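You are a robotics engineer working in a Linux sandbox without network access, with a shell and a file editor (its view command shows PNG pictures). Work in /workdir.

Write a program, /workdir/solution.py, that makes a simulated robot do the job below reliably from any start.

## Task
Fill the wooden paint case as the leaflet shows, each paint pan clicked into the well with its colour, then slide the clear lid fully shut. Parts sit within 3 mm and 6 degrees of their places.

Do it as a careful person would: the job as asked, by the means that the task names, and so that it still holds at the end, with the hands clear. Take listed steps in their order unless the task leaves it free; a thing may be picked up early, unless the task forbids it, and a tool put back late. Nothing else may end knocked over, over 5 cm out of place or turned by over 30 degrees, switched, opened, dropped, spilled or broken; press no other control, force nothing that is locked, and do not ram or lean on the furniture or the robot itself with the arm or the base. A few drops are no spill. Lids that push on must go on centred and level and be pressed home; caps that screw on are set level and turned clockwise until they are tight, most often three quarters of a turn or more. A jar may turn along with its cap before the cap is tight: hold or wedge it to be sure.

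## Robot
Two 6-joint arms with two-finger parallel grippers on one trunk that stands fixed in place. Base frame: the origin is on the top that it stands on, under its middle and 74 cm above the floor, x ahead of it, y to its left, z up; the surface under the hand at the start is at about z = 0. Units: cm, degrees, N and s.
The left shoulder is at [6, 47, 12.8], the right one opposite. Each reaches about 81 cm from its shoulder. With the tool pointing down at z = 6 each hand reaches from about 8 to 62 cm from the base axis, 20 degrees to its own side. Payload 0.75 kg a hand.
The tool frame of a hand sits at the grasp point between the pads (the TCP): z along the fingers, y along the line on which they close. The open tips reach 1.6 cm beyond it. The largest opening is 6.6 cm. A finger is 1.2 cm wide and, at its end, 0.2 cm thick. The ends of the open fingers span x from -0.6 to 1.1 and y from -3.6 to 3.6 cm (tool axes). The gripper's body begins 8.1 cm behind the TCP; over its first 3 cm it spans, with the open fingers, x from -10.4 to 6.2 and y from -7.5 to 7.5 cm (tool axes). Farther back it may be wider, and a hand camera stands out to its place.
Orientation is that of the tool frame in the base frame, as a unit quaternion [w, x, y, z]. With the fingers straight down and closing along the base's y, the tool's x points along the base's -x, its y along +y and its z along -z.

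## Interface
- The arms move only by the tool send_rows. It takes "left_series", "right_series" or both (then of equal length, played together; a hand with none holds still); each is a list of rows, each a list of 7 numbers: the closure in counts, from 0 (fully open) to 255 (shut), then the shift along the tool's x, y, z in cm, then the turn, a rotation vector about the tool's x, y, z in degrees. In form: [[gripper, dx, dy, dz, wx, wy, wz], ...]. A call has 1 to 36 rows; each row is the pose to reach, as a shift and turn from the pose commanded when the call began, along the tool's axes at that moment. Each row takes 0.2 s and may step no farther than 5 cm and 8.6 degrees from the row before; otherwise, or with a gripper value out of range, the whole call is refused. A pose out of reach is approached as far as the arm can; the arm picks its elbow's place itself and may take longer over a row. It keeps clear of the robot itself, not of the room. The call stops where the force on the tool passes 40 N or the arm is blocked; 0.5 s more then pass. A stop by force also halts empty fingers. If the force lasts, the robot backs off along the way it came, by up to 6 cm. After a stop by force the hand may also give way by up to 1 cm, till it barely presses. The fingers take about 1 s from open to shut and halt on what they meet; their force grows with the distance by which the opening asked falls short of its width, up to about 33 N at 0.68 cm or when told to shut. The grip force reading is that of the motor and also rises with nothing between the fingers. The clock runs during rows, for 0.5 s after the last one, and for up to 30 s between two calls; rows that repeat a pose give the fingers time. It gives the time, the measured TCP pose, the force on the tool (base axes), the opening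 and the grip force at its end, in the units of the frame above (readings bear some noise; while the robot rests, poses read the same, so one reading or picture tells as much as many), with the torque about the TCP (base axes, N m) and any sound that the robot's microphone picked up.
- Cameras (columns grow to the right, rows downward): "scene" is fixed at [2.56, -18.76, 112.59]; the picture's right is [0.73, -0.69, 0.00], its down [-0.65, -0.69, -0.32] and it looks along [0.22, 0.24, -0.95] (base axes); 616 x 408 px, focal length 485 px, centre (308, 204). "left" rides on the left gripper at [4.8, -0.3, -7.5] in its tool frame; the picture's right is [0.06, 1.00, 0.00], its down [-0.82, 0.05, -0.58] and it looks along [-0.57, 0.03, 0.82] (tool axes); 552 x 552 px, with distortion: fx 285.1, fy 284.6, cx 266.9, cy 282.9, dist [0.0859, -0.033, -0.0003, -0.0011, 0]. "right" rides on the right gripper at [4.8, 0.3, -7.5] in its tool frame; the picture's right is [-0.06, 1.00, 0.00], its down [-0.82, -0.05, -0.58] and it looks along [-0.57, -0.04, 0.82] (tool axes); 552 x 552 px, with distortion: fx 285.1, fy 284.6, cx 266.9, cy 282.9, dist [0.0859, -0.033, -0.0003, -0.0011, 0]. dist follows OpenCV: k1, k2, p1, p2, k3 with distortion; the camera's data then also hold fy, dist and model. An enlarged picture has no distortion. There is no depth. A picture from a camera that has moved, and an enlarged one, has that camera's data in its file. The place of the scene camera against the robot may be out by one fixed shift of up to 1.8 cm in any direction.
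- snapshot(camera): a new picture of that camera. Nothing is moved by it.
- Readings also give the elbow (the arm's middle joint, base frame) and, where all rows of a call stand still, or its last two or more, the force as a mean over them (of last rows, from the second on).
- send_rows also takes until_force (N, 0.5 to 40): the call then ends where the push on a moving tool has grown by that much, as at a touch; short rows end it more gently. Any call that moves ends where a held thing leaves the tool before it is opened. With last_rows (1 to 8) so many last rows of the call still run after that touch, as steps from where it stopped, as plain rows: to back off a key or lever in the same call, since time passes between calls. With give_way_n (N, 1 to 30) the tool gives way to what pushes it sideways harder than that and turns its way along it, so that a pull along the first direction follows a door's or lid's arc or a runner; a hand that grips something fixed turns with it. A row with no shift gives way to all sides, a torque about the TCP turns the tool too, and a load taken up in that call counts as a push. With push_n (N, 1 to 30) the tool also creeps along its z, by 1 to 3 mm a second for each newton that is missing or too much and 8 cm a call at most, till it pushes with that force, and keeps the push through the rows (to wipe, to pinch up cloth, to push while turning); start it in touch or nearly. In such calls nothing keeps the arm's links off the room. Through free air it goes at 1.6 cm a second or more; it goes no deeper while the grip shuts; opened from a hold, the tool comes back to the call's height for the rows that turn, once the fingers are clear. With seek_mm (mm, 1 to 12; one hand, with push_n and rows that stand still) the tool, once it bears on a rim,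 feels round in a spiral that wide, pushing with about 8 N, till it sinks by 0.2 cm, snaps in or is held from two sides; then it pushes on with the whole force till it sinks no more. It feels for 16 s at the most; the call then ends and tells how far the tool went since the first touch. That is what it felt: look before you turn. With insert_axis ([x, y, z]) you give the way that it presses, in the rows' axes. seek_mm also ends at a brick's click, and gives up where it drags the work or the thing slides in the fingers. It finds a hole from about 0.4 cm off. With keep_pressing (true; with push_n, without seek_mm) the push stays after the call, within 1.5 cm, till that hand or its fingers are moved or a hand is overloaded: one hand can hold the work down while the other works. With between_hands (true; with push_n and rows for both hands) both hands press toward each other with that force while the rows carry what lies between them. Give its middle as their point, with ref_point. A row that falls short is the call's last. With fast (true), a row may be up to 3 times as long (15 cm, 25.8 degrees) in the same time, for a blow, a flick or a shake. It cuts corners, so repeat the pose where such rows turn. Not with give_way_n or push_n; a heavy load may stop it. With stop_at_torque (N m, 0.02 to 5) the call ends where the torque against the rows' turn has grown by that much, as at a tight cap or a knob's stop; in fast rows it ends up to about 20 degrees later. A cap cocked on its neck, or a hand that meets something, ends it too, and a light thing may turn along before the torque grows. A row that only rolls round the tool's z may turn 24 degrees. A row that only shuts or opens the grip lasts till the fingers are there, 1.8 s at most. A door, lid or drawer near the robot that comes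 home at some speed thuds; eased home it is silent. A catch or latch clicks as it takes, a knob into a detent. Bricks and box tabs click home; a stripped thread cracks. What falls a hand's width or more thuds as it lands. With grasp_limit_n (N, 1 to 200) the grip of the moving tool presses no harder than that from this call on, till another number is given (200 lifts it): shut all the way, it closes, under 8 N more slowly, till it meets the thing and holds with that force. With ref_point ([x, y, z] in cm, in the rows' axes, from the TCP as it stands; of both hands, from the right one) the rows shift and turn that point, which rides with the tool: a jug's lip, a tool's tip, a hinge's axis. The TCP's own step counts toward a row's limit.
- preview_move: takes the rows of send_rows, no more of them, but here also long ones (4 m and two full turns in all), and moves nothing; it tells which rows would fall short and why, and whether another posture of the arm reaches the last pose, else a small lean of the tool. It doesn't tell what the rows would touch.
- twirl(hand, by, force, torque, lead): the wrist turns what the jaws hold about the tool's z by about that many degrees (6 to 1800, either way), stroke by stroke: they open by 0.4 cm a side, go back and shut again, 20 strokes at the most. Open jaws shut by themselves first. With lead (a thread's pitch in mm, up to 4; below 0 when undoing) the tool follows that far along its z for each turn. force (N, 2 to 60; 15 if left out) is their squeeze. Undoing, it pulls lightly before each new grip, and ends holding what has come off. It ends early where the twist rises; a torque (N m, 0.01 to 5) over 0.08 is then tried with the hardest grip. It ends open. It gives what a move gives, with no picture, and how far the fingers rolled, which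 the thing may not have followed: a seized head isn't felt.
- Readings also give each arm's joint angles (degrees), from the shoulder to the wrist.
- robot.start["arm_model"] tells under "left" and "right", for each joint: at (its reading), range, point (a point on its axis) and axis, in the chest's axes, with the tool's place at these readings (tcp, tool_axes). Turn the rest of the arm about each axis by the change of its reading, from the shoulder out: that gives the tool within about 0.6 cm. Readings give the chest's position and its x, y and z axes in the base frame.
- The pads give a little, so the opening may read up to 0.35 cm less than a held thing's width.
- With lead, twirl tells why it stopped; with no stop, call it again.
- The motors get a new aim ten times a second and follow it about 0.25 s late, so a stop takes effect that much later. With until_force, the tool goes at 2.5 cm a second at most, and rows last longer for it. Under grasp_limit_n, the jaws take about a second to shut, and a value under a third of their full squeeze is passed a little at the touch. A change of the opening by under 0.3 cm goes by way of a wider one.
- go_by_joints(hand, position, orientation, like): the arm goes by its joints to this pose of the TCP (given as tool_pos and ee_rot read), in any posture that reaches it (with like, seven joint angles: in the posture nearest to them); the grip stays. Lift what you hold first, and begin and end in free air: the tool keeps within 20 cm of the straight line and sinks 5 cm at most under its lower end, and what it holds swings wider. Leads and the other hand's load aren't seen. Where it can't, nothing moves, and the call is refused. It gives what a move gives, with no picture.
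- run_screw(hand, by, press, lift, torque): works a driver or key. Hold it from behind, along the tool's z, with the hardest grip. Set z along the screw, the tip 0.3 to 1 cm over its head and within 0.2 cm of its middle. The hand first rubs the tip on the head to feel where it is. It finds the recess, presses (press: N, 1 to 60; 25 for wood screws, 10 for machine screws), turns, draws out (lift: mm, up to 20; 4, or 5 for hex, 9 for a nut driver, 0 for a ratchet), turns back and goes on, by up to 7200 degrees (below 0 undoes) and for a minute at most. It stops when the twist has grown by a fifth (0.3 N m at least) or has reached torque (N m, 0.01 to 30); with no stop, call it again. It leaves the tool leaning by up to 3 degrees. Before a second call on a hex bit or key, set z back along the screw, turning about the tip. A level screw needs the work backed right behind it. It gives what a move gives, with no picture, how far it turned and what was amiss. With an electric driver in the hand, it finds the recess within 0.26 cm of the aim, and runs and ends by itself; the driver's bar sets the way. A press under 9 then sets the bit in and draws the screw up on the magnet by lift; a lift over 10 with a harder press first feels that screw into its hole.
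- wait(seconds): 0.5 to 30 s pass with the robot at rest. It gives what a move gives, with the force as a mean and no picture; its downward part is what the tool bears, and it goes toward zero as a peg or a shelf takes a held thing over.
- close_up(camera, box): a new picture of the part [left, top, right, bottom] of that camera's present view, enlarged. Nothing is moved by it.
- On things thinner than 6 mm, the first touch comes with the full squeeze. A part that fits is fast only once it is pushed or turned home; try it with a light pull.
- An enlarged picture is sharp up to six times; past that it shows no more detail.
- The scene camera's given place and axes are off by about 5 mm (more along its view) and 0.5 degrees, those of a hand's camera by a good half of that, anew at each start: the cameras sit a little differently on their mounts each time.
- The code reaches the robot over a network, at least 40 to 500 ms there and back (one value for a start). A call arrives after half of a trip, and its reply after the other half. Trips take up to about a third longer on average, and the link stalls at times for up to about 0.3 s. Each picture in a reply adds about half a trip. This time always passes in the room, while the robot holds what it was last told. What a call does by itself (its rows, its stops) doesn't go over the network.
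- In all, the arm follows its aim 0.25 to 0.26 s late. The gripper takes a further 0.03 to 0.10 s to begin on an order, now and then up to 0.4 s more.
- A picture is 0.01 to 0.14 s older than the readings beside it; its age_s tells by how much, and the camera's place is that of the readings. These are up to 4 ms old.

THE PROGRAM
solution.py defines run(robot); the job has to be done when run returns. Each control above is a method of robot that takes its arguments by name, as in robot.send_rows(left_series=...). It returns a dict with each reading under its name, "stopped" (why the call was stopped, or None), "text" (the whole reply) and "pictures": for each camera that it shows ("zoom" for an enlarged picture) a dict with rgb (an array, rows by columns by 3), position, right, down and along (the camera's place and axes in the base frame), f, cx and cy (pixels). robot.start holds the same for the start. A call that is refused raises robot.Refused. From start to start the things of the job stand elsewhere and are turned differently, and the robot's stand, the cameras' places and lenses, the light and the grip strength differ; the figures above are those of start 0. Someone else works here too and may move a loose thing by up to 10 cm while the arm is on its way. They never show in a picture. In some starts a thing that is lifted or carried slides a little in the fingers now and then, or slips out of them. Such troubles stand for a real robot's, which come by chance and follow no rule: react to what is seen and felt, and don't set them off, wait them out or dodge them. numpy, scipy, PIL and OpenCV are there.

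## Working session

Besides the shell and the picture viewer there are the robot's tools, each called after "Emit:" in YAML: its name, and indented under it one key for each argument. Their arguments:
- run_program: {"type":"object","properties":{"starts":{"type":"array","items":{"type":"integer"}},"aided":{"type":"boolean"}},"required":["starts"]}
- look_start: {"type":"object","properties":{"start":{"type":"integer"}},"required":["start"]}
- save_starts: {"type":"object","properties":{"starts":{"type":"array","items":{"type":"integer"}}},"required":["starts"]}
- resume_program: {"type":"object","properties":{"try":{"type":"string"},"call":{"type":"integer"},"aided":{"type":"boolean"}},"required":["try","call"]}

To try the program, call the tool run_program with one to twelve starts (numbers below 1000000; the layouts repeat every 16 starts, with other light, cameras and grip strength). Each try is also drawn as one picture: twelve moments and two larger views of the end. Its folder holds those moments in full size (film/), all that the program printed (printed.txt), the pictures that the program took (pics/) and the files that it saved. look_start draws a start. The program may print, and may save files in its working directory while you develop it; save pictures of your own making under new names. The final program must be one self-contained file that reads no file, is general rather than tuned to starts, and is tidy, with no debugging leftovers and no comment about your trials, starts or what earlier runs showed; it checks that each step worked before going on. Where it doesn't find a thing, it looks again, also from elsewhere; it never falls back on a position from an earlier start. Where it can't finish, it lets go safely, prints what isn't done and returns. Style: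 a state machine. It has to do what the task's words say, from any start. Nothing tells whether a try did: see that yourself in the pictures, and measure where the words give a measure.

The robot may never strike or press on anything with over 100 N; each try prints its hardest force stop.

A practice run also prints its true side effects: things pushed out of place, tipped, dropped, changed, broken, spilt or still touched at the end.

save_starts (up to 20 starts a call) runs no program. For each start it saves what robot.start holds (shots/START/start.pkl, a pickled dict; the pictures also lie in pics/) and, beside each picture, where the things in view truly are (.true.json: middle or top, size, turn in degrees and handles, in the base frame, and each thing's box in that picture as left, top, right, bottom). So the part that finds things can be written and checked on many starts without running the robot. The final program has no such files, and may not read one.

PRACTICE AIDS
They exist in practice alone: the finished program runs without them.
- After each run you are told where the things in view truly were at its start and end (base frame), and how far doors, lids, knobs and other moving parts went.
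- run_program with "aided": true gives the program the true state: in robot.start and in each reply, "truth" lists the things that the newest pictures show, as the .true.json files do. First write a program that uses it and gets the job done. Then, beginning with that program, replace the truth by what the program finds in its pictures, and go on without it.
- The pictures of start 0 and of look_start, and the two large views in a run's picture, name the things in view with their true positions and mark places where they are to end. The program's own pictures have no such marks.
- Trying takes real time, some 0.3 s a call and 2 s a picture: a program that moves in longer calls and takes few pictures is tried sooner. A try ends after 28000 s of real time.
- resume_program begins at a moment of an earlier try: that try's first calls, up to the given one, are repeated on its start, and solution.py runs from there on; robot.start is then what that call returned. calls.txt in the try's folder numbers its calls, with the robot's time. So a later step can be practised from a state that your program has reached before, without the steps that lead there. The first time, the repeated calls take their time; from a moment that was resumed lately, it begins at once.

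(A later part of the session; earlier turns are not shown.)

```bash
cd /workdir; cat src/30_shapes.py src/40_find.py
```

```text
# ---------------------------------------------------------------------------------------------
# The things.  Each has its origin under its middle; the case's x points to its open end.
# ---------------------------------------------------------------------------------------------

WELL_FLOOR, TRAY_TOP, GROOVE_FLOOR, CASE_TOP = 1.75, 2.2, 3.4, 4.3
LIPS_END = 10.1
WELLS = dict(red=(2.7, 4.4), orange=(-2.3, 4.4), yellow=(-7.3, 4.4),
             green=(2.7, -0.6), blue=(-2.3, -0.6), purple=(-7.3, -0.6))
RECESSES = dict(palette=((5.625, 9.775), (-2.475, 6.275)), eraser=((5.325, 9.675), (-5.975, -3.825)),
                brush=((-9.95, 4.35), (-5.6, -4.2)))
CASE_WALLS = [box((-11.5, 10.1), (7.6, 8.6), (0, CASE_TOP)), box((-11.5, 10.1), (-8.6, -7.6), (0, CASE_TOP)),
              box((-11.5, -10.5), (-8.6, 8.6), (0, CASE_TOP)), box((10.5, 11.5), (-8.6, 8.6), (0, GROOVE_FLOOR))]
TRAY = box((-10.5, 10.5), (-7.6, 7.6), (0, TRAY_TOP))
CASE_BLOCK = box((-11.5, 11.5), (-8.6, 8.6), (0, CASE_TOP))
PAINT_RADIUS, PAINT_LEVEL = 1.44, 1.5
LID_TOP, KNOB_X = 0.3, 10.0


def rounded_block(length, width, height, corner, bevel):
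    """Points on a block with round upright corners and bevelled upper and lower edges."""
    points = []
    for a in np.radians([0, 30, 60, 90]):
        radius, rise = corner - bevel * (1 - math.cos(a)), bevel * (1 - math.sin(a))
        for z in (rise, height - rise):
            arc = ring(radius, z, 24)
            arc[:, :2] += np.sign(arc[:, :2].round(9)) * [length / 2 - corner, width / 2 - corner]
            points.append(arc)
    return np.concatenate(points)


PAN_SKIN = rounded_block(3.2, 3.2, 1.5, 1.6, 0.12)
ERASER_SKIN = rounded_block(4.2, 2.0, 1.5, 0.2, 0.15)
PALETTE_SKIN = rounded_block(4.0, 8.6, 1.5, 0.5, 0.08)
BRUSH_SKIN = np.concatenate([ring(r, x, 24)[:, [2, 0, 1]] + (0, 0, 0.6)
                             for x, r in ((-3.65, 0.6), (5.3, 0.6), (6.9, 0.3), (7.0, 0.2))])
BRISTLE_SKIN = np.concatenate([ring(r, x, 12)[:, [2, 0, 1]] + (0, 0, 0.6)
                               for x, r in ((-7.0, 0.03), (-6.4, 0.33), (-5.8, 0.42), (-5.4, 0.38))])
KNOB_SKIN = rounded_block(1.6, 5.6, 1.8, 0.15, 0.1) + (KNOB_X, 0, LID_TOP)
KNOB = box((KNOB_X - 0.8, KNOB_X + 0.8), (-2.8, 2.8), (0, 2.1))


def pan_edges(colour):
    return lambda eye: circle((0, 0), PAINT_RADIUS, PAINT_LEVEL, TINT[colour], 48)


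def whole_pan_edges(colour):
    def edges(eye):
        outline, facing = silhouette(PAN_SKIN, eye, ANY), eye[2] - PAINT_LEVEL > 0.2 * norm(eye)
        return np.r_[outline, pan_edges(colour)(eye)] if facing else outline
    return edges


def eraser_edges(eye):
    return silhouette(ERASER_SKIN, eye, (1, -1, 0))


def brush_edges(eye):
    handle, bristles = silhouette(BRUSH_SKIN, eye, TINT["red"]), silhouette(BRISTLE_SKIN, eye, ANY)
    ferrule = circle((0, 0), 0.6, -3.65, TINT["red"], 20)[:, [2, 0, 1, 5, 3, 4, 6, 7, 8, 9, 10, 11]]
    ferrule[:, 6:9] = (1, 0, 0)
    ferrule = ferrule[ferrule[:, 1:3] @ (eye[1:] - (0, 0.6)) > 0.25 * norm(eye[1:])]
    ferrule[:, 2] += 0.6
    return np.r_[handle[handle[:, 0] > -3.6], ferrule, bristles[bristles[:, 0] < -5.45]]


PALETTE_RIM = np.concatenate([rectangle((-1.72, 1.72), ys, 1.5, DARK, 0.2, 0.3)
                              for ys in ((-4.02, -0.15), (0.15, 4.02))])
LID_FRAME = np.r_[rectangle((-9.63, 10.27), (-7.16, 7.16), LID_TOP, TINT["blue"], 0.3, 0.5),
                  rectangle((-9.31, 9.97), (-6.86, 6.86), LID_TOP, -np.array(TINT["blue"]), 0.3, 0.4)]


def palette_edges(eye):
    return np.r_[PALETTE_RIM, silhouette(PALETTE_SKIN, eye, ANY, 0.3)]


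def lid_edges(eye):
    frame = LID_FRAME[~KNOB.hides(LID_FRAME[:, :3], eye, 0.1)]
    return np.r_[frame, silhouette(KNOB_SKIN, eye, TINT["orange"], 0.2)]


def case_edges(eye, filled):
    sunk = []
    for colour, well in WELLS.items():
        if colour in filled:
            sunk.append(circle(well, PAINT_RADIUS, WELL_FLOOR + PAINT_LEVEL, DARK, 32))
        else:
            sunk += [circle(well, 0.9, WELL_FLOOR, TINT[colour]), circle(well, 1.66, TRAY_TOP, DARK)]
    sunk += [rectangle(*sides, TRAY_TOP, DARK, 0.3) for name, sides in RECESSES.items() if name not in filled]
    sunk = np.concatenate([*sunk, rectangle((-10.5, 10.5), (-7.6, 7.6), TRAY_TOP, TINT["blue"], corner=0.3)])
    for wall in CASE_WALLS:
        sunk = sunk[~wall.hides(sunk[:, :3], eye, -0.02)]
    rim = []
    for s, top in ((1, GROOVE_FLOOR), (-1, CASE_TOP)):
        rim += [segment((s * 10.5, -7.6, top), (s * 10.5, 7.6, top), (s, 0, 0), BRIGHT),
                segment((-10.5, s * 7.6, CASE_TOP), (10.1, s * 7.6, CASE_TOP), (0, s, 0), BRIGHT)]
        # A wall's outer edge stands out only where the wall's outer face is not in view.
        if s * eye[0] < 11.5:
            rim.append(segment((s * 11.5, -7.6, top), (s * 11.5, 7.6, top), (-s, 0, 0), ANY))
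        if s * eye[1] < 8.6:
            rim.append(segment((-11.5, s * 8.6, CASE_TOP), (10.1, s * 8.6, CASE_TOP), (0, -s, 0), ANY))
    return np.concatenate([sunk, *rim])


def finger_edges(eye):
    lines = (((-0.15, 1.65), (0.82, 1.65), (0, -1)), ((-0.15, 1.65), (-0.68, -1.9), (1, 0)),
             ((0.84, 1.65), (1.32, 0.2), (-1, 0)))
    return np.concatenate([segment((a[0], y, a[1]), (b[0], y, b[1]), (inward[0], 0, inward[1]), DARK, 0.1)
                           for a, b, inward in lines for y in (-WIDEST / 2, WIDEST / 2)])


def case_solids(case):
    return [solid.at(case) for solid in (*CASE_WALLS, TRAY)]


def case_marks(filled):
    return [(colour, *well, WELL_FLOOR + PAINT_LEVEL, PAINT_RADIUS) if colour in filled
            else (colour, *well, WELL_FLOOR, 0.9) for colour, well in WELLS.items()]


# A grip: its place, the direction in which the fingers close, its width, the fingertips' height.
Grip = namedtuple("Grip", "x y closing width tips")
# period: the turn after which the part looks the same.  seat: its pose in the case.
Part = namedtuple("Part", "edges solids grips period seat")
PARTS = {colour: Part(pan_edges(colour), [post(1.6, 0, 1.5)], [Grip(0, 0, 90, 3.2, 0.75)], 15,
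                      flat(*well, z=WELL_FLOOR)) for colour, well in WELLS.items()}
PARTS["palette"] = Part(palette_edges, [box((-2, 2), (-4.3, 4.3), (0, 1.5))],
                        [Grip(0, 0, 90, 0.3, 0.6), Grip(0, 0, 0, 4.0, 0.7)], 180, flat(7.7, 1.9, z=WELL_FLOOR))
PARTS["eraser"] = Part(eraser_edges, [box((-2.1, 2.1), (-1, 1), (0, 1.5))],
                       [Grip(0, 0, 90, 2.0, 0.7), Grip(0, 0, 0, 4.2, 0.7)], 180, flat(7.5, -4.9, z=WELL_FLOOR))
PARTS["brush"] = Part(brush_edges, [box((-7, 7), (-0.6, 0.6), (0, 1.2))],
                      [Grip(1.5, 0, 90, 1.2, 0.28), Grip(-0.8, 0, 90, 1.2, 0.28)], 360, flat(-2.8, -4.9, z=1.9))
PARTS["lid"] = Part(lid_edges, [box((-11, 11), (-8, 8), (0, LID_TOP)), KNOB],
                    [Grip(KNOB_X, 0, 0, 1.6, 0.55)], 360, flat(0.45, 0, z=GROOVE_FLOOR))

# A part that has fallen over counts as a shape of its own.  A quarter turn, which brings its x up,
# makes it the next shape; TURNS gives that shape and its frame.
SHAPES, TURNS = dict(PARTS), {}
POSTURES = {name: [name] for name in PARTS}


def add_posture(part, posture, edges, depth, height, grip, period, spin=0):
    name, after = f"{part} {posture}", POSTURES[part][-1]
    frame = pose((-depth / 2, 0, height / 2), turn(y=90)) @ flat(0, 0, spin)
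    upright = frame @ TURNS[after][1] if after in TURNS else frame
    SHAPES[name] = Part(lambda eye: moved(upright, edges(apply(inv(upright), eye))),
                        [solid.at(upright) for solid in PARTS[part].solids], [grip], period, None)
    TURNS[name] = after, frame
    POSTURES[part].append(name)


for paint in WELLS:
    add_posture(paint, "on its side", whole_pan_edges(paint), 1.5, 3.2, Grip(0.33, 0, 90, 3.2, 0.8), 360)
    add_posture(paint, "upside down", whole_pan_edges(paint), 3.2, 1.5, Grip(0, 0, 90, 3.2, 0.3), 15)
add_posture("eraser", "on its side", eraser_edges, 1.5, 2.0, Grip(0.33, 0, 90, 4.2, 0.3), 180, spin=90)
# The outline of a fallen pan, as seen from above, and its height.
FALLEN_PAN = {"on its side": (rectangle((-0.75, 0.75), (-1.6, 1.6), 1.6, WHITE, 0.2), 3.2),
              "upside down": (circle((0, 0), 1.6, 1.5, WHITE, 48), 1.5)}

CASE_GRIPS = [Grip(-11, 1.9, 0, 1.0, 2.7), Grip(0.2, 8.1, 90, 1.0, 2.7), Grip(0.2, -8.1, 90, 1.0, 2.7)]
LID_NOSE = np.array([-11.0, 0.0, 0.0])
LID_ENTRY = flat(21.9, 0, z=GROOVE_FLOOR)  # the lid with its nose on the ledge of the open end

LEAFLET = Solid(np.r_[corners((-21, 21), (-9.9, 9.7), (0,)), corners((-21, 21), (5.2, 6.0), (26.5,))])
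LEAFLET_MARKS = [(colour, x, y, z, 0.6) for colours, xs, y, z in (
    (PAINT, (-6.43, -3.83, -1.15, 3.57, 6.28, 8.97), 3.52, 23.32),
    (("yellow", "orange", "red"), (12.2, 14.16, 16.13), -5.5, 7.53),
    (("purple", "blue", "green"), (12.2, 14.16, 16.13), -6.48, 5.82)) for colour, x in zip(colours, xs)]
CARTON = box((-7.5, 7.5), (-10, 10), (0, 13))
CARDBOARD = (32, 12, 0.42)
ARM_BASE = [post(8.0, 0, 17)]
MAST = [post(5.3, 0, 5), post(3.6, 5, 10), post(2.0, 10, 110)]


# ---------------------------------------------------------------------------------------------
# Finding things in a picture
# ---------------------------------------------------------------------------------------------

LEVEL = [0.8, 0.8, 0.06, 0.2, 0.2, 6]
ASKEW = [0.8, 0.8, 0.4, 8, 8, 6]


def fallen_pans(view, colour, posture, floor, covers):
    """Rough poses of a pan that shows its white outside, with their x toward the paint."""
    outline, top = FALLEN_PAN[posture]
    paint = [view.on_plane(blob.pixel, floor + outline[0, 2])[0]
             for blob in view.patches(view.mask(*PAINT[colour]), least=4)]
    for T in view.find_outline(outline, floor, covers, 0.3):
        if view.is_white(T[:3, 3] + top * UP):
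            shows_paint = any(norm(place[:2] - T[:2, 3]) < 1.8 for place in paint)
            yield T if shows_paint == (apply(inv(T), view.eye)[0] > 0) else T @ flat(0, 0, 180)


def guesses_for(view, name, floor, covers):
    """Rough poses of a part, were it to stand at height floor."""
    if name == "palette":
        return view.find_outline(PALETTE_RIM, floor, covers, 0.3)[:3]
    if name == "lid":
        found = view.find_outline(LID_FRAME, floor, covers, 0.2)[:2]
        return found + [T @ flat(0.65, 0, 180) for T in found]
    part, _, posture = name.partition(" ")
    if posture and part in WELLS:
        return list(itertools.islice(fallen_pans(view, part, posture, floor, covers), 4))
    colour, z, lengths, widths = dict(
        eraser=(PINK, 1.0, (3.4, 6.2), (1.5, 4.2)),
        brush=(PAINT["red"], 0.6, (7.5, 12.5), (0.6, 2.2))).get(
        part, (PAINT.get(part), PAINT_LEVEL, (2.2, 3.7), (1.7, 3.5)))
    guesses = []
    for blob in view.patches(view.mask(*colour), least=40):
        middle, length, width, yaw = view.footprint(blob, floor + z)
        if lengths[0] < length < lengths[1] and widths[0] < width < widths[1]:
            T = flat(*middle, yaw, floor)
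            if name == "brush":
                guesses += [T @ flat(0, 0, flip) @ flat(-1.65, 0) for flip in (0, 180)]
            else:
                guesses += [T, T @ flat(0, 0, 90)] if part == "eraser" else [T]
    return guesses


def spot(view, name, covers, floor=0.0):
    """The best fit of a part that stands on the table, or lies at about the height floor, or None."""
    edges, least, best = SHAPES[name].edges, 0.85 if floor and name in TURNS else 0.68, None
    for guess in guesses_for(view, name, floor, covers):
        distance = norm(guess[:3, 3] - view.eye)
        if distance < 60 and view.sees(apply(guess, edges(apply(inv(guess), view.eye))[:, :3]), covers).mean() > 0.5:
            fit = view.fit(edges, guess, ASKEW if floor else LEVEL, np.clip(200 / distance, 5, 14), covers)
            if fit.score > least and (best is None or fit.score * fit.count > best.score * best.count):
                best = fit
    return best


def righted(name, T):
    """The level pose that has the part's grip where the pose T has it."""
    grip, level = SHAPES[name].grips[0], levelled(T)
    point = (grip.x, grip.y, grip.tips)
    return raised(pose(apply(T, point) - apply(level, point)) @ level, max(0.0, 0.05 - T[2, 3]))


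def locate(view, shapes, scene):
    """Which of a part's shapes lies on the table, or else on or against something, and its level pose."""
    walls = [] if "lid" in shapes else case_solids(scene.case)
    others = [solid.at(T).grown(0.3) for name, T in scene.loose.items() for solid in SHAPES[name].solids]
    for floors, covers in (([0.0], scene.covers()), ([0.7, TRAY_TOP, GROOVE_FLOOR], scene.fixtures + walls)):
        found = []
        for name in shapes:
            hiding = covers + (others if name in TURNS else [])
            fits = list(filter(None, (spot(view, name, hiding, floor) for floor in floors)))
            if fits:
                fit = max(fits, key=lambda fit: fit.score * fit.count)
                place = righted(name, fit.pose) if floors[0] else levelled(fit.pose)
                found.append((fit.score + 0.05 * (name in PARTS), name, place))
                log('   locate', name, floors, untwist(fit.pose), round(fit.score, 2), fit.count)  #dev
        if found:
            return max(found, key=lambda option: option[0])[1:]
    return None, None


def seated(view, case, name):
    """Whether the view shows the part in its place in the case."""
    part = PARTS[name]
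    seat = case @ part.seat
    covers = [] if name == "lid" else case_solids(case)
    level = view.fit(part.edges, seat, [0.4, 0.3, 0.02, 0.2, 0.2, 3], 8, covers)
    error, rise = untwist(inv(seat) @ level.pose), 0.0
    if name in ("palette", "eraser"):
        tilted = view.fit(part.edges, level.pose, [0.4, 0.3, 0.3, 5, 5, 3], 6, covers)
        points = part.solids[0].points
        rise = (apply(inv(seat) @ tilted.pose, points) - points)[:, 2].max()
    log('seated', name, error, round(level.score, 2), level.count, 'rise', round(rise, 2))  #dev
    return level.score > 0.7 and norm(error[:2]) < 0.25 and abs(error[5]) < 3.5 and rise < 0.22


def spot_leaflet(views):
    """Pose of the leaflet, from the coloured discs printed on it."""
    found = [guess for view in views for guess in view.constellation(LEAFLET_MARKS, 0.12)[:1]
             if guess[0] >= 5]
    if not found:
        return None
    most = max(hits for hits, _ in found)
    return flat(*np.median([(*T[:2, 3], yaw_of(T)) for hits, T in found if hits >= most - 2], axis=0))


def spot_carton(views, covers):
    """Pose of the stock carton: where its outline covers the most cardboard and the least else."""
    step, maps, seeds = 6, [], []
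    for view in views:
        pixels = np.mgrid[:view.size[1]:step, :view.size[0]:step][::-1].reshape(2, -1).T
        places = view.on_plane(pixels, 0.0)
        usable = view.sees(places, covers, 1.0) & (norm(places - view.eye, axis=1) < 120)
        brown = view.mask(*CARDBOARD)[::step, ::step].astype(np.uint8)
        brown = cv2.morphologyEx(brown, cv2.MORPH_OPEN, np.ones((5, 5), np.uint8))
        maps.append(usable.reshape(brown.shape) * (2.0 * brown - 1))
        seeds += list(view.on_plane(pixels, 6.0)[maps[-1].ravel() > 0][::60, :2])

    def match(x):
        total, points = 0, apply(flat(*x), CARTON.points)
        for view, votes in zip(views, maps):
            if apply(view.back, points)[:, 2].min() > 3:
                outline = cv2.convexHull((view.project(points) / step).round().astype(np.int32))
                total += (cv2.fillConvexPoly(np.zeros(votes.shape), outline, 1) * votes).sum()
        return total

    seeds = [(*seed, 0.0) for seed in seeds if abs(seed[0]) < 75 and abs(seed[1]) < 65]
    if not seeds:
        return None
    best = np.array(max(seeds, key=match))
    for stride in (4, 4, 2, 2, 1, 1, 0.5):
        best = max((best + d * stride for d in corners((-1, 0, 1), (-1, 0, 1), (-3, 0, 3))), key=match)
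    return flat(*best) if match(best) > 200 else None


def spot_case(view, filled, expected=None, loose=False, covers=()):
    """The fit of the case, looked for where it is expected and then by its coloured discs."""
    sigma = [1.5, 1.5, 2, 4, 4, 5] if loose else [0.6, 0.6, 0.07, 0.25, 0.25, 3]

    def fit_from(guess, least):
        parts = [solid.at(guess @ PARTS[name].seat).grown(-0.25) for name in filled if name != "lid"
                 for solid in PARTS[name].solids]
        fit = view.fit(lambda eye: case_edges(eye, filled), guess, sigma, 14 if loose else 9,
                       [*covers, *parts])
        return fit if fit.score > 0.62 and fit.count > least else None

    found = None if expected is None else fit_from(expected, 50)
    for _, guess in [] if found else view.constellation(case_marks(filled), 0.25 if loose else 0.08)[:3]:
        found = found or fit_from(guess, 90)
    return found


# ---------------------------------------------------------------------------------------------
# Calibration
# ---------------------------------------------------------------------------------------------

# A camera's measured pose against the case, or against its own fingers if q is None.
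Sighting = namedtuple("Sighting", "arm q camera weight")


def sighting(view, fit, q, floor):
    spread = inv(fit.weight + 1e-3 * np.eye(6)) + np.diag(np.square(floor))
    return Sighting(view.arm, q, inv(fit.pose) @ view.pose, np.linalg.cholesky(inv(spread)).T)


def finger_sighting(view):
    view.hand = []
    fit = view.fit(finger_edges, view.tool, [0.4, 0.4, 0.4, 0.3, 0.3, 0.3], 18)
    view.place()
    return [sighting(view, fit, None, [0.07] * 3 + [1.0] * 3)] if fit.score > 0.6 else []


def calibrate(arms, sightings, case):
    """Fit the arms' calibrations and the pose of the case to the sightings.

    Gives that pose, and for each sighting whether it agrees with the result.
    """
    def errors(x):
        back, cals = inv(flat(*x[:3])), x[3:].reshape(len(arms), -1)
        rows = list(cals / CAL_SIGMA)
        for arm, q, camera, weight in sightings:
            cal = cals[arms.index(arm)]
            model = arm.mount @ twist(cal[6:12]) if q is None else back @ arm.camera(q, cal)
            rows.append(weight @ untwist(model @ inv(camera)))
        return np.concatenate(rows)

    start = np.concatenate([(*case[:2, 3], yaw_of(case)), *(arm.cal for arm in arms)])
    x = least_squares(errors, least_squares(errors, start, method="lm").x, loss="cauchy", f_scale=3).x
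    for arm, cal in zip(arms, x[3:].reshape(len(arms), -1)):
        arm.cal = cal
    misses = norm(errors(x)[len(x) - 3:].reshape(-1, 6), axis=1)
    log('misses', misses.round(0))  #dev
    return flat(*x[:3]), misses < 12
```

```bash
cd /workdir; cat src/50_plan.py
```

```text
# ---------------------------------------------------------------------------------------------
# Planning
# ---------------------------------------------------------------------------------------------

PAD = np.array([0.2, 0.0, 1.15])
HOVER = 5.0
CLEAR_SIGHT = np.array([-0.2, 0.0, 0.98])  # the middle of what a hand camera sees past the fingers

PITCHES = (0, 12, -12, 24, -24, 35, -35)
TURNING = ((0, -38), (180, 52))  # flip and pitch from which the hand clears the table after a quarter turn

# Ways from one pose to another, the shortest first: the least height, the greatest distance from
# the shoulder, and steps aside after the start and before the goal.
WAYS = [(height, radius, pose(), pose()) for height, radius in
        sorted(itertools.product((0, 8, 10, 13, 18, 24, 30), (99, 50, 43, 36, 28)),
               key=lambda way: way[0] + 0.4 * (55 - min(way[1], 55)))]
WAYS += [(height, radius, *steps) for height, radius in ((8, 99), (13, 50), (24, 43)) for step in ring(10, 0, 8)
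         for steps in ((pose(step), pose()), (pose(), pose(step)))]

# thing: what is put down in the end.  hold: pose in the tool frame of what is taken.  source: where
# that lies.  spot: where it is to be put on the table, or None if it goes into the case.
Plan = namedtuple("Plan", "thing cost arm pitch hold width opening source spot")


def hold_for(grip, flip, pitch):
    """Pose of a part in the tool frame when it is held by the given grip."""
    lean = math.radians(pitch)
    height = grip.tips + 0.7 * abs(math.sin(lean)) + (FINGERTIP - PAD[2]) * math.cos(lean)
    return inv(tool_down((grip.x, grip.y, height), grip.closing - 90 + flip, pitch) @ pose(-PAD))


def spins_of(name):
    """The turns after which a part looks the same."""
    return [flat(0, 0, spin) for spin in range(0, 360, SHAPES[name].period)]


def load_points(solids, hold):
    """Points on the edges of a held part, in the tool frame."""
    points = []
    for solid in solids:
        low, high = solid.points.min(axis=0), solid.points.max(axis=0)
        axes = [np.linspace(a, b, 2 + int((b - a) / 2.5)) for a, b in zip(low, high)]
        points.append(corners(*axes))
    return apply(hold, np.concatenate(points))


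def clearance(points, solids):
    return min(solid.distance(points).min() for solid in solids)


def drag_path(start, end):
    """Poses of the case on its way across the table: it is shifted first and then turned."""
    shift, spin = end[:3, 3] - start[:3, 3], wrap(yaw_of(end) - yaw_of(start))
    shifts = [pose(shift * share) @ start for share in np.linspace(0, 1, 2 + int(norm(shift) / 2))]
    return shifts + [shifts[-1] @ flat(0, 0, a) for a in np.linspace(0, spin, 2 + int(abs(spin) / 6))[1:]]


def tow_path(start, end, hold):
    """Tool poses for dragging the case.  The wall twists between the pads, so the hand turns ahead of it."""
    path = []
    for case in drag_path(start, end):
        T = case @ inv(hold)
        T[:3, :3] = turn(z=np.clip(0.6 * wrap(yaw_of(case) - yaw_of(start)), -12, 12)) @ T[:3, :3]
        path.append(T)
    return path


class Scene:
    """What is known of the table, and the planning of moves in it."""

    def __init__(self, arms):
        self.arms = arms
        self.case = None
        self.fixtures = MAST + [solid.at(flat(*arm.shoulder[:2])) for arm in arms for solid in ARM_BASE]
        self.loose = {}
        self.filled = set()
        self.failures = Counter()  # of parts, by arm and pitch

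    def covers(self):
        return self.fixtures + [CASE_BLOCK.at(self.case)]

    def obstacles(self, arm, without=()):
        solids = [solid.grown(1.0) for solid in self.fixtures]
        if "hand" not in without:
            solids += [solid for other in self.arms if other is not arm for solid in other.solids(other.q)]
        places = dict(self.loose)
        if self.case is not None and "case" not in without:
            solids += [solid.at(self.case) for solid in CASE_WALLS]
            places.update({name: self.case @ PARTS[name].seat for name in self.filled})
        return solids + [solid.at(T) for name, T in places.items() if name not in without
                         for solid in SHAPES[name].solids]

    def stance_cost(self, arm, T, hand, solids, least=0.12, rises=(0, 1.5, HOVER)):
        """How awkward it is to come down on the tool pose T; infinite if it cannot be done."""
        path = [arm.joints(raised(T, rise)) for rise in rises]
        if any(q is None for q in path) or np.abs(path[0] - path[-1]).max() > 60:
            return math.inf
        room = min(clearance(arm.skin(q, hand), solids) for q in path)
        if room < least:
            return math.inf
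        elbow, roll, bend = path[-1][2], abs(path[0][5]), min(q[4] for q in path)
        return (4 * max(0, 0.9 - room) + max(0, 55 - elbow) / 12 + max(0, 35 - bend) / 8
                + roll / 300 + max(0, roll - 152) / 4)

    def best_stance(self, arm, hold, places, width, solids):
        hand, back = hand_points(width), inv(hold)
        return min(((self.stance_cost(arm, T @ back, hand, solids), T) for T in places),
                   key=lambda option: option[0])

    def run_in_cost(self, arm, hold):
        """How awkward it is to slide the lid in."""
        hand, solids = hand_points(2.5), self.obstacles(arm, ["case", "lid", "hand"])
        points = load_points(PARTS["lid"].solids, self.case @ LID_ENTRY @ flat(1.5, 0))
        if clearance(points, solids) < 0:
            return math.inf
        return max(self.stance_cost(arm, self.case @ lid @ inv(hold), hand, solids, rises=(0, 2))
                   for lid in (LID_ENTRY @ flat(1.5, 0), LID_ENTRY @ flat(-10, 0), PARTS["lid"].seat))

    def placing_cost(self, name, arm, hold, width, spot=None):
        """How awkward it is to put a part, held like this, on a spot or into the case."""
        if name == "lid" and spot is None:
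            return self.run_in_cost(arm, hold)
        end = self.case @ PARTS[name].seat if spot is None else spot
        return self.best_stance(arm, hold, [end @ spin for spin in spins_of(name)],
                                width + 0.5, self.obstacles(arm, [name, "hand"]))[0]

    def picking(self, name, arm, hold, width, source):
        """How awkward it is to pick a part up like this, with the opening and its turn that suit best."""
        places, solids = [source @ spin for spin in spins_of(name)], self.obstacles(arm, [name, "hand"])
        options = []
        for slack, extra in ((2.0, 0), (1.0, 1)):
            cost, place = self.best_stance(arm, hold, places, width + slack, solids)
            options.append((cost + extra, width + slack, place))
            if cost < 1:
                break
        return min(options, key=lambda option: option[0])

    def ways_to_hold(self, name):
        """Each arm, pitch, hold and width for a part, with what that choice costs."""
        grips, flips = SHAPES[name].grips, (0, 180) if SHAPES[name].period == 360 else (0,)
        for grip, pitch, arm, flip in itertools.product(grips, PITCHES, self.arms, flips):
            cost = abs(pitch) / 12 + 0.1 * (pitch < 0) + 1.5 * grips.index(grip)
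            cost += 1.5 * self.failures[name, arm.side, pitch]
            yield cost, arm, pitch, hold_for(grip, flip, pitch), grip.width

    def can_place(self, name, most):
        return any(self.placing_cost(name, arm, hold, width) + abs(pitch) / 12 < most
                   for _, arm, pitch, hold, width in self.ways_to_hold(name) if abs(pitch) / 12 < most)

    def can_pick(self, name, most):
        return any(self.picking(name, arm, hold, width, self.loose[name])[0] + abs(pitch) / 12 < most
                   for _, arm, pitch, hold, width in self.ways_to_hold(name) if abs(pitch) / 12 < most)

    def with_case_at(self, case):
        other = copy.copy(self)
        other.case = case
        return other

    def suits(self, name):
        """Whether the case stands where the part goes in easily, and out of the way of its picking."""
        return self.can_place(name, 2.5) and (self.can_pick(name, 3.5)
                                              or not self.with_case_at(None).can_pick(name, 2))

    def plan(self, name, source, spot=None):
        """The best way for one arm to take a part from source to a spot or into the case, or None."""
        if name in TURNS and spot is None:
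            return self.plan_turn(name, source)
        best, least = None, math.inf
        for cost, arm, pitch, hold, width in self.ways_to_hold(name):
            cost += self.placing_cost(name, arm, hold, width, spot) if cost < least else 0
            if cost < least:
                picking, opening, start = self.picking(name, arm, hold, width, source)
                if cost + picking < least:
                    least = cost + picking
                    best = Plan(name, least, arm, pitch, hold, width, opening, start, spot)
        return best

    def plan_turn(self, name, source):
        """The best way to give a fallen part a quarter turn where it lies on the table, or None."""
        (after, frame), grip, plans = TURNS[name], SHAPES[name].grips[0], []
        opening, solids = min(grip.width + 2, WIDEST), self.obstacles(None, [name, "hand"])
        hand = hand_points(opening)
        for arm, (flip, pitch), spin in itertools.product(self.arms, TURNING, spins_of(name)):
            hold, start = hold_for(grip, flip, pitch), source @ spin
            spot = start @ pose(R=turn(y=-90) @ frame[:3, :3])
            ends = start @ inv(hold), spot @ inv(hold @ frame)
            cost = sum(self.stance_cost(arm, T, hand, solids, least=1.0) for T in ends)
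            if cost < math.inf:
                cost += 0.5 * (pitch > 0) + 1.5 * self.failures[after, arm.side, pitch]
                plans.append(Plan(after, cost, arm, pitch, hold, grip.width, opening, start, spot))
        return min(plans, key=lambda plan: plan.cost, default=None)

    def free_spots(self, name, near):
        """Level poses at which a part would lie clear of everything else, the nearest first."""
        part, solids = SHAPES[name], self.obstacles(None, [name, "hand"]) + [CASE_BLOCK.at(self.case)]
        points = load_points(part.solids, np.eye(4))
        spots = [flat(x, y, yaw) for x in range(16, 50, 4) for y in range(-40, 41, 4)
                 for yaw in range(0, part.period, 45)]
        for spot in sorted(spots, key=lambda spot: apart(spot, near)):
            if clearance(apply(spot, points), solids) > 2.5:
                yield spot

    def plan_relay(self, name, steepest):
        """A way to take a part to a free spot from which it goes into the case at a small pitch, or None."""
        options = []
        for spot in itertools.islice(self.free_spots(name, flat(28, 0)), 120):
            second = self.plan(name, spot)
            first = second and abs(second.pitch) <= steepest and self.plan(name, self.loose[name], spot)
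            if first:
                options.append((first.cost + second.cost, first))
                if options[-1][0] < 2.5 or len(options) > 10:
                    break
        return min(options, key=lambda option: option[0])[1] if options else None

    def plan_drag(self, name):
        """A way to drag the case by a wall toward the nearest pose that suits the part, or None."""
        hand, solids = hand_points(2.4), self.obstacles(None, ["case", "hand"])
        skin = load_points([CASE_BLOCK], np.eye(4))
        room = min(0.5, clearance(apply(self.case, skin), solids) - 0.2)
        moves = corners(range(-16, 17, 4), range(-16, 17, 4), range(-180, 180, 15))
        for dx, dy, spin in sorted(moves, key=lambda move: norm(move / (5, 5, 30)))[1:]:
            end = pose((dx, dy, 0)) @ self.case @ flat(0, 0, spin)
            if any(clearance(apply(T, skin), solids) < room for T in drag_path(self.case, end)[::-1]):
                continue
            if not all(self.with_case_at(end @ flat(*error)).suits(name)
                       for error in ((0, 0, 0), (1.5, 0, 5), (1.5, 0, -5))):
                continue
            spot, plans = end @ flat(0, 0, np.clip(spin, -45, 45) - spin), []
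            for arm, grip, flip, pitch in itertools.product(self.arms, CASE_GRIPS, (0, 180), PITCHES[:3]):
                hold = hold_for(grip, flip, pitch)
                path = tow_path(self.case, spot, hold)
                cost = max(self.stance_cost(arm, T, hand, solids) for T in path)
                if cost < 2 and np.abs(np.diff([arm.joints(T) for T in path], axis=0)).max() < 30:
                    cost += abs(pitch) / 12 + 1.5 * self.failures["case", arm.side, pitch]
                    plans.append(Plan("case", cost, arm, pitch, hold, grip.width, 2.4, self.case, spot))
            if plans:
                return min(plans, key=lambda plan: plan.cost)
        return None

    def next_move(self, name, may_detour):
        """The plan for a loose part: straight into the case, or first a move that makes that easier."""
        direct, detour = self.plan(name, self.loose[name]), None
        if name in TURNS:
            detour = None if direct and direct.cost < 4 and self.loose[name][2, 3] == 0 else self.plan_relay(name, 90)
        elif may_detour and self.loose[name][2, 3] > 0:
            detour = None if direct and name == "lid" else self.plan_relay(name, 90)
        elif may_detour:
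            detour = None if self.suits(name) else self.plan_drag(name)
            if not detour and not (direct and abs(direct.pitch) <= 12):
                detour = self.plan_relay(name, 12 if direct else 90)
        return detour or direct

    def viewpoint(self, arm, points, keep_off=()):
        """A tool pose from which the hand camera has a good view of the points, or None."""
        middle, hand, solids = points.mean(axis=0), hand_points(WIDEST), [*self.obstacles(arm), *keep_off]
        covers = self.obstacles(arm, ["case", *PARTS])
        options = []
        for distance, pitch, roll in itertools.product((19, 23, 28), range(-12, 61, 12), range(-135, 136, 45)):
            T = tool_down(middle, arm.heading(middle), pitch) @ flat(0, 0, roll)
            T = T @ pose(-arm.mount[:3, 3] - distance * CLEAR_SIGHT)
            cost = self.stance_cost(arm, T, hand, solids, least=2.0, rises=(0,))
            if cost < math.inf:
                hidden = 1 - arm.last_view.from_joints(arm.joints(T)).sees(points, covers).mean()
                options.append((10 * hidden + cost + distance / 8 + abs(pitch) / 40, T))
        return min(options, key=lambda option: option[0])[1] if options else None

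    def route(self, arm, goal, hand, solids, hold=None):
        """A clear joint path to the goal: up, in and aside if need be, across, and down again."""
        start, end = arm.tool, arm.joints(goal)
        if end is None:
            raise Trouble(f"the {arm.side} hand cannot reach where it has to go")
        upright = hold is not None and tilt_of(start @ hold) < 30

        def via(T, height, radius):
            out = T[:2, 3] - arm.shoulder[:2]
            return pose((*(out * min(0, radius / norm(out) - 1)), max(0, height - T[2, 3]))) @ T

        def across(A, B):
            first, last = arm.joints(A), arm.joints(B)
            if first is None or last is None:
                return None
            path = []
            for share in np.linspace(0, 1, 2 + int(np.abs(last - first).max() / 3))[1:]:
                q = first + share * (last - first)
                T = arm.forward(q)
                T[2, 3] = A[2, 3] + share * (B[2, 3] - A[2, 3])
                if upright and 0 < share < 1:
                    up = (T @ hold)[:3, 2]
                    T[:3, :3] = turn(*np.degrees(np.cross(up, UP))) @ T[:3, :3]
                mended = arm.joints(T)
                path.append(mended if mended is not None and np.abs(mended - q).max() < 30 else q)
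            return path

        def clear(path, margin):
            return all(clearance(arm.skin(q, hand), solids) > margin for q in path)

        near = [clearance(arm.skin(q, hand), solids) - 0.15 for q in (arm.q, end)]
        for margin in (1.5, np.clip(min(near), 0.2, 1.0)):
            for height, radius, first, last in WAYS:
                A, B = via(start, height, radius), via(goal, height, radius)
                legs = [arm.line(start, A), arm.line(A, first @ A), across(first @ A, last @ B),
                        arm.line(last @ B, B), arm.line(B, goal)]
                bounds = (near[0], near[0], margin, near[1], near[1])
                if all(legs) and all(clear(leg, min(margin, bound)) for leg, bound in zip(legs, bounds)):
                    return sum(legs, [])
        raise Trouble(f"there is no clear way for the {arm.side} hand")
```

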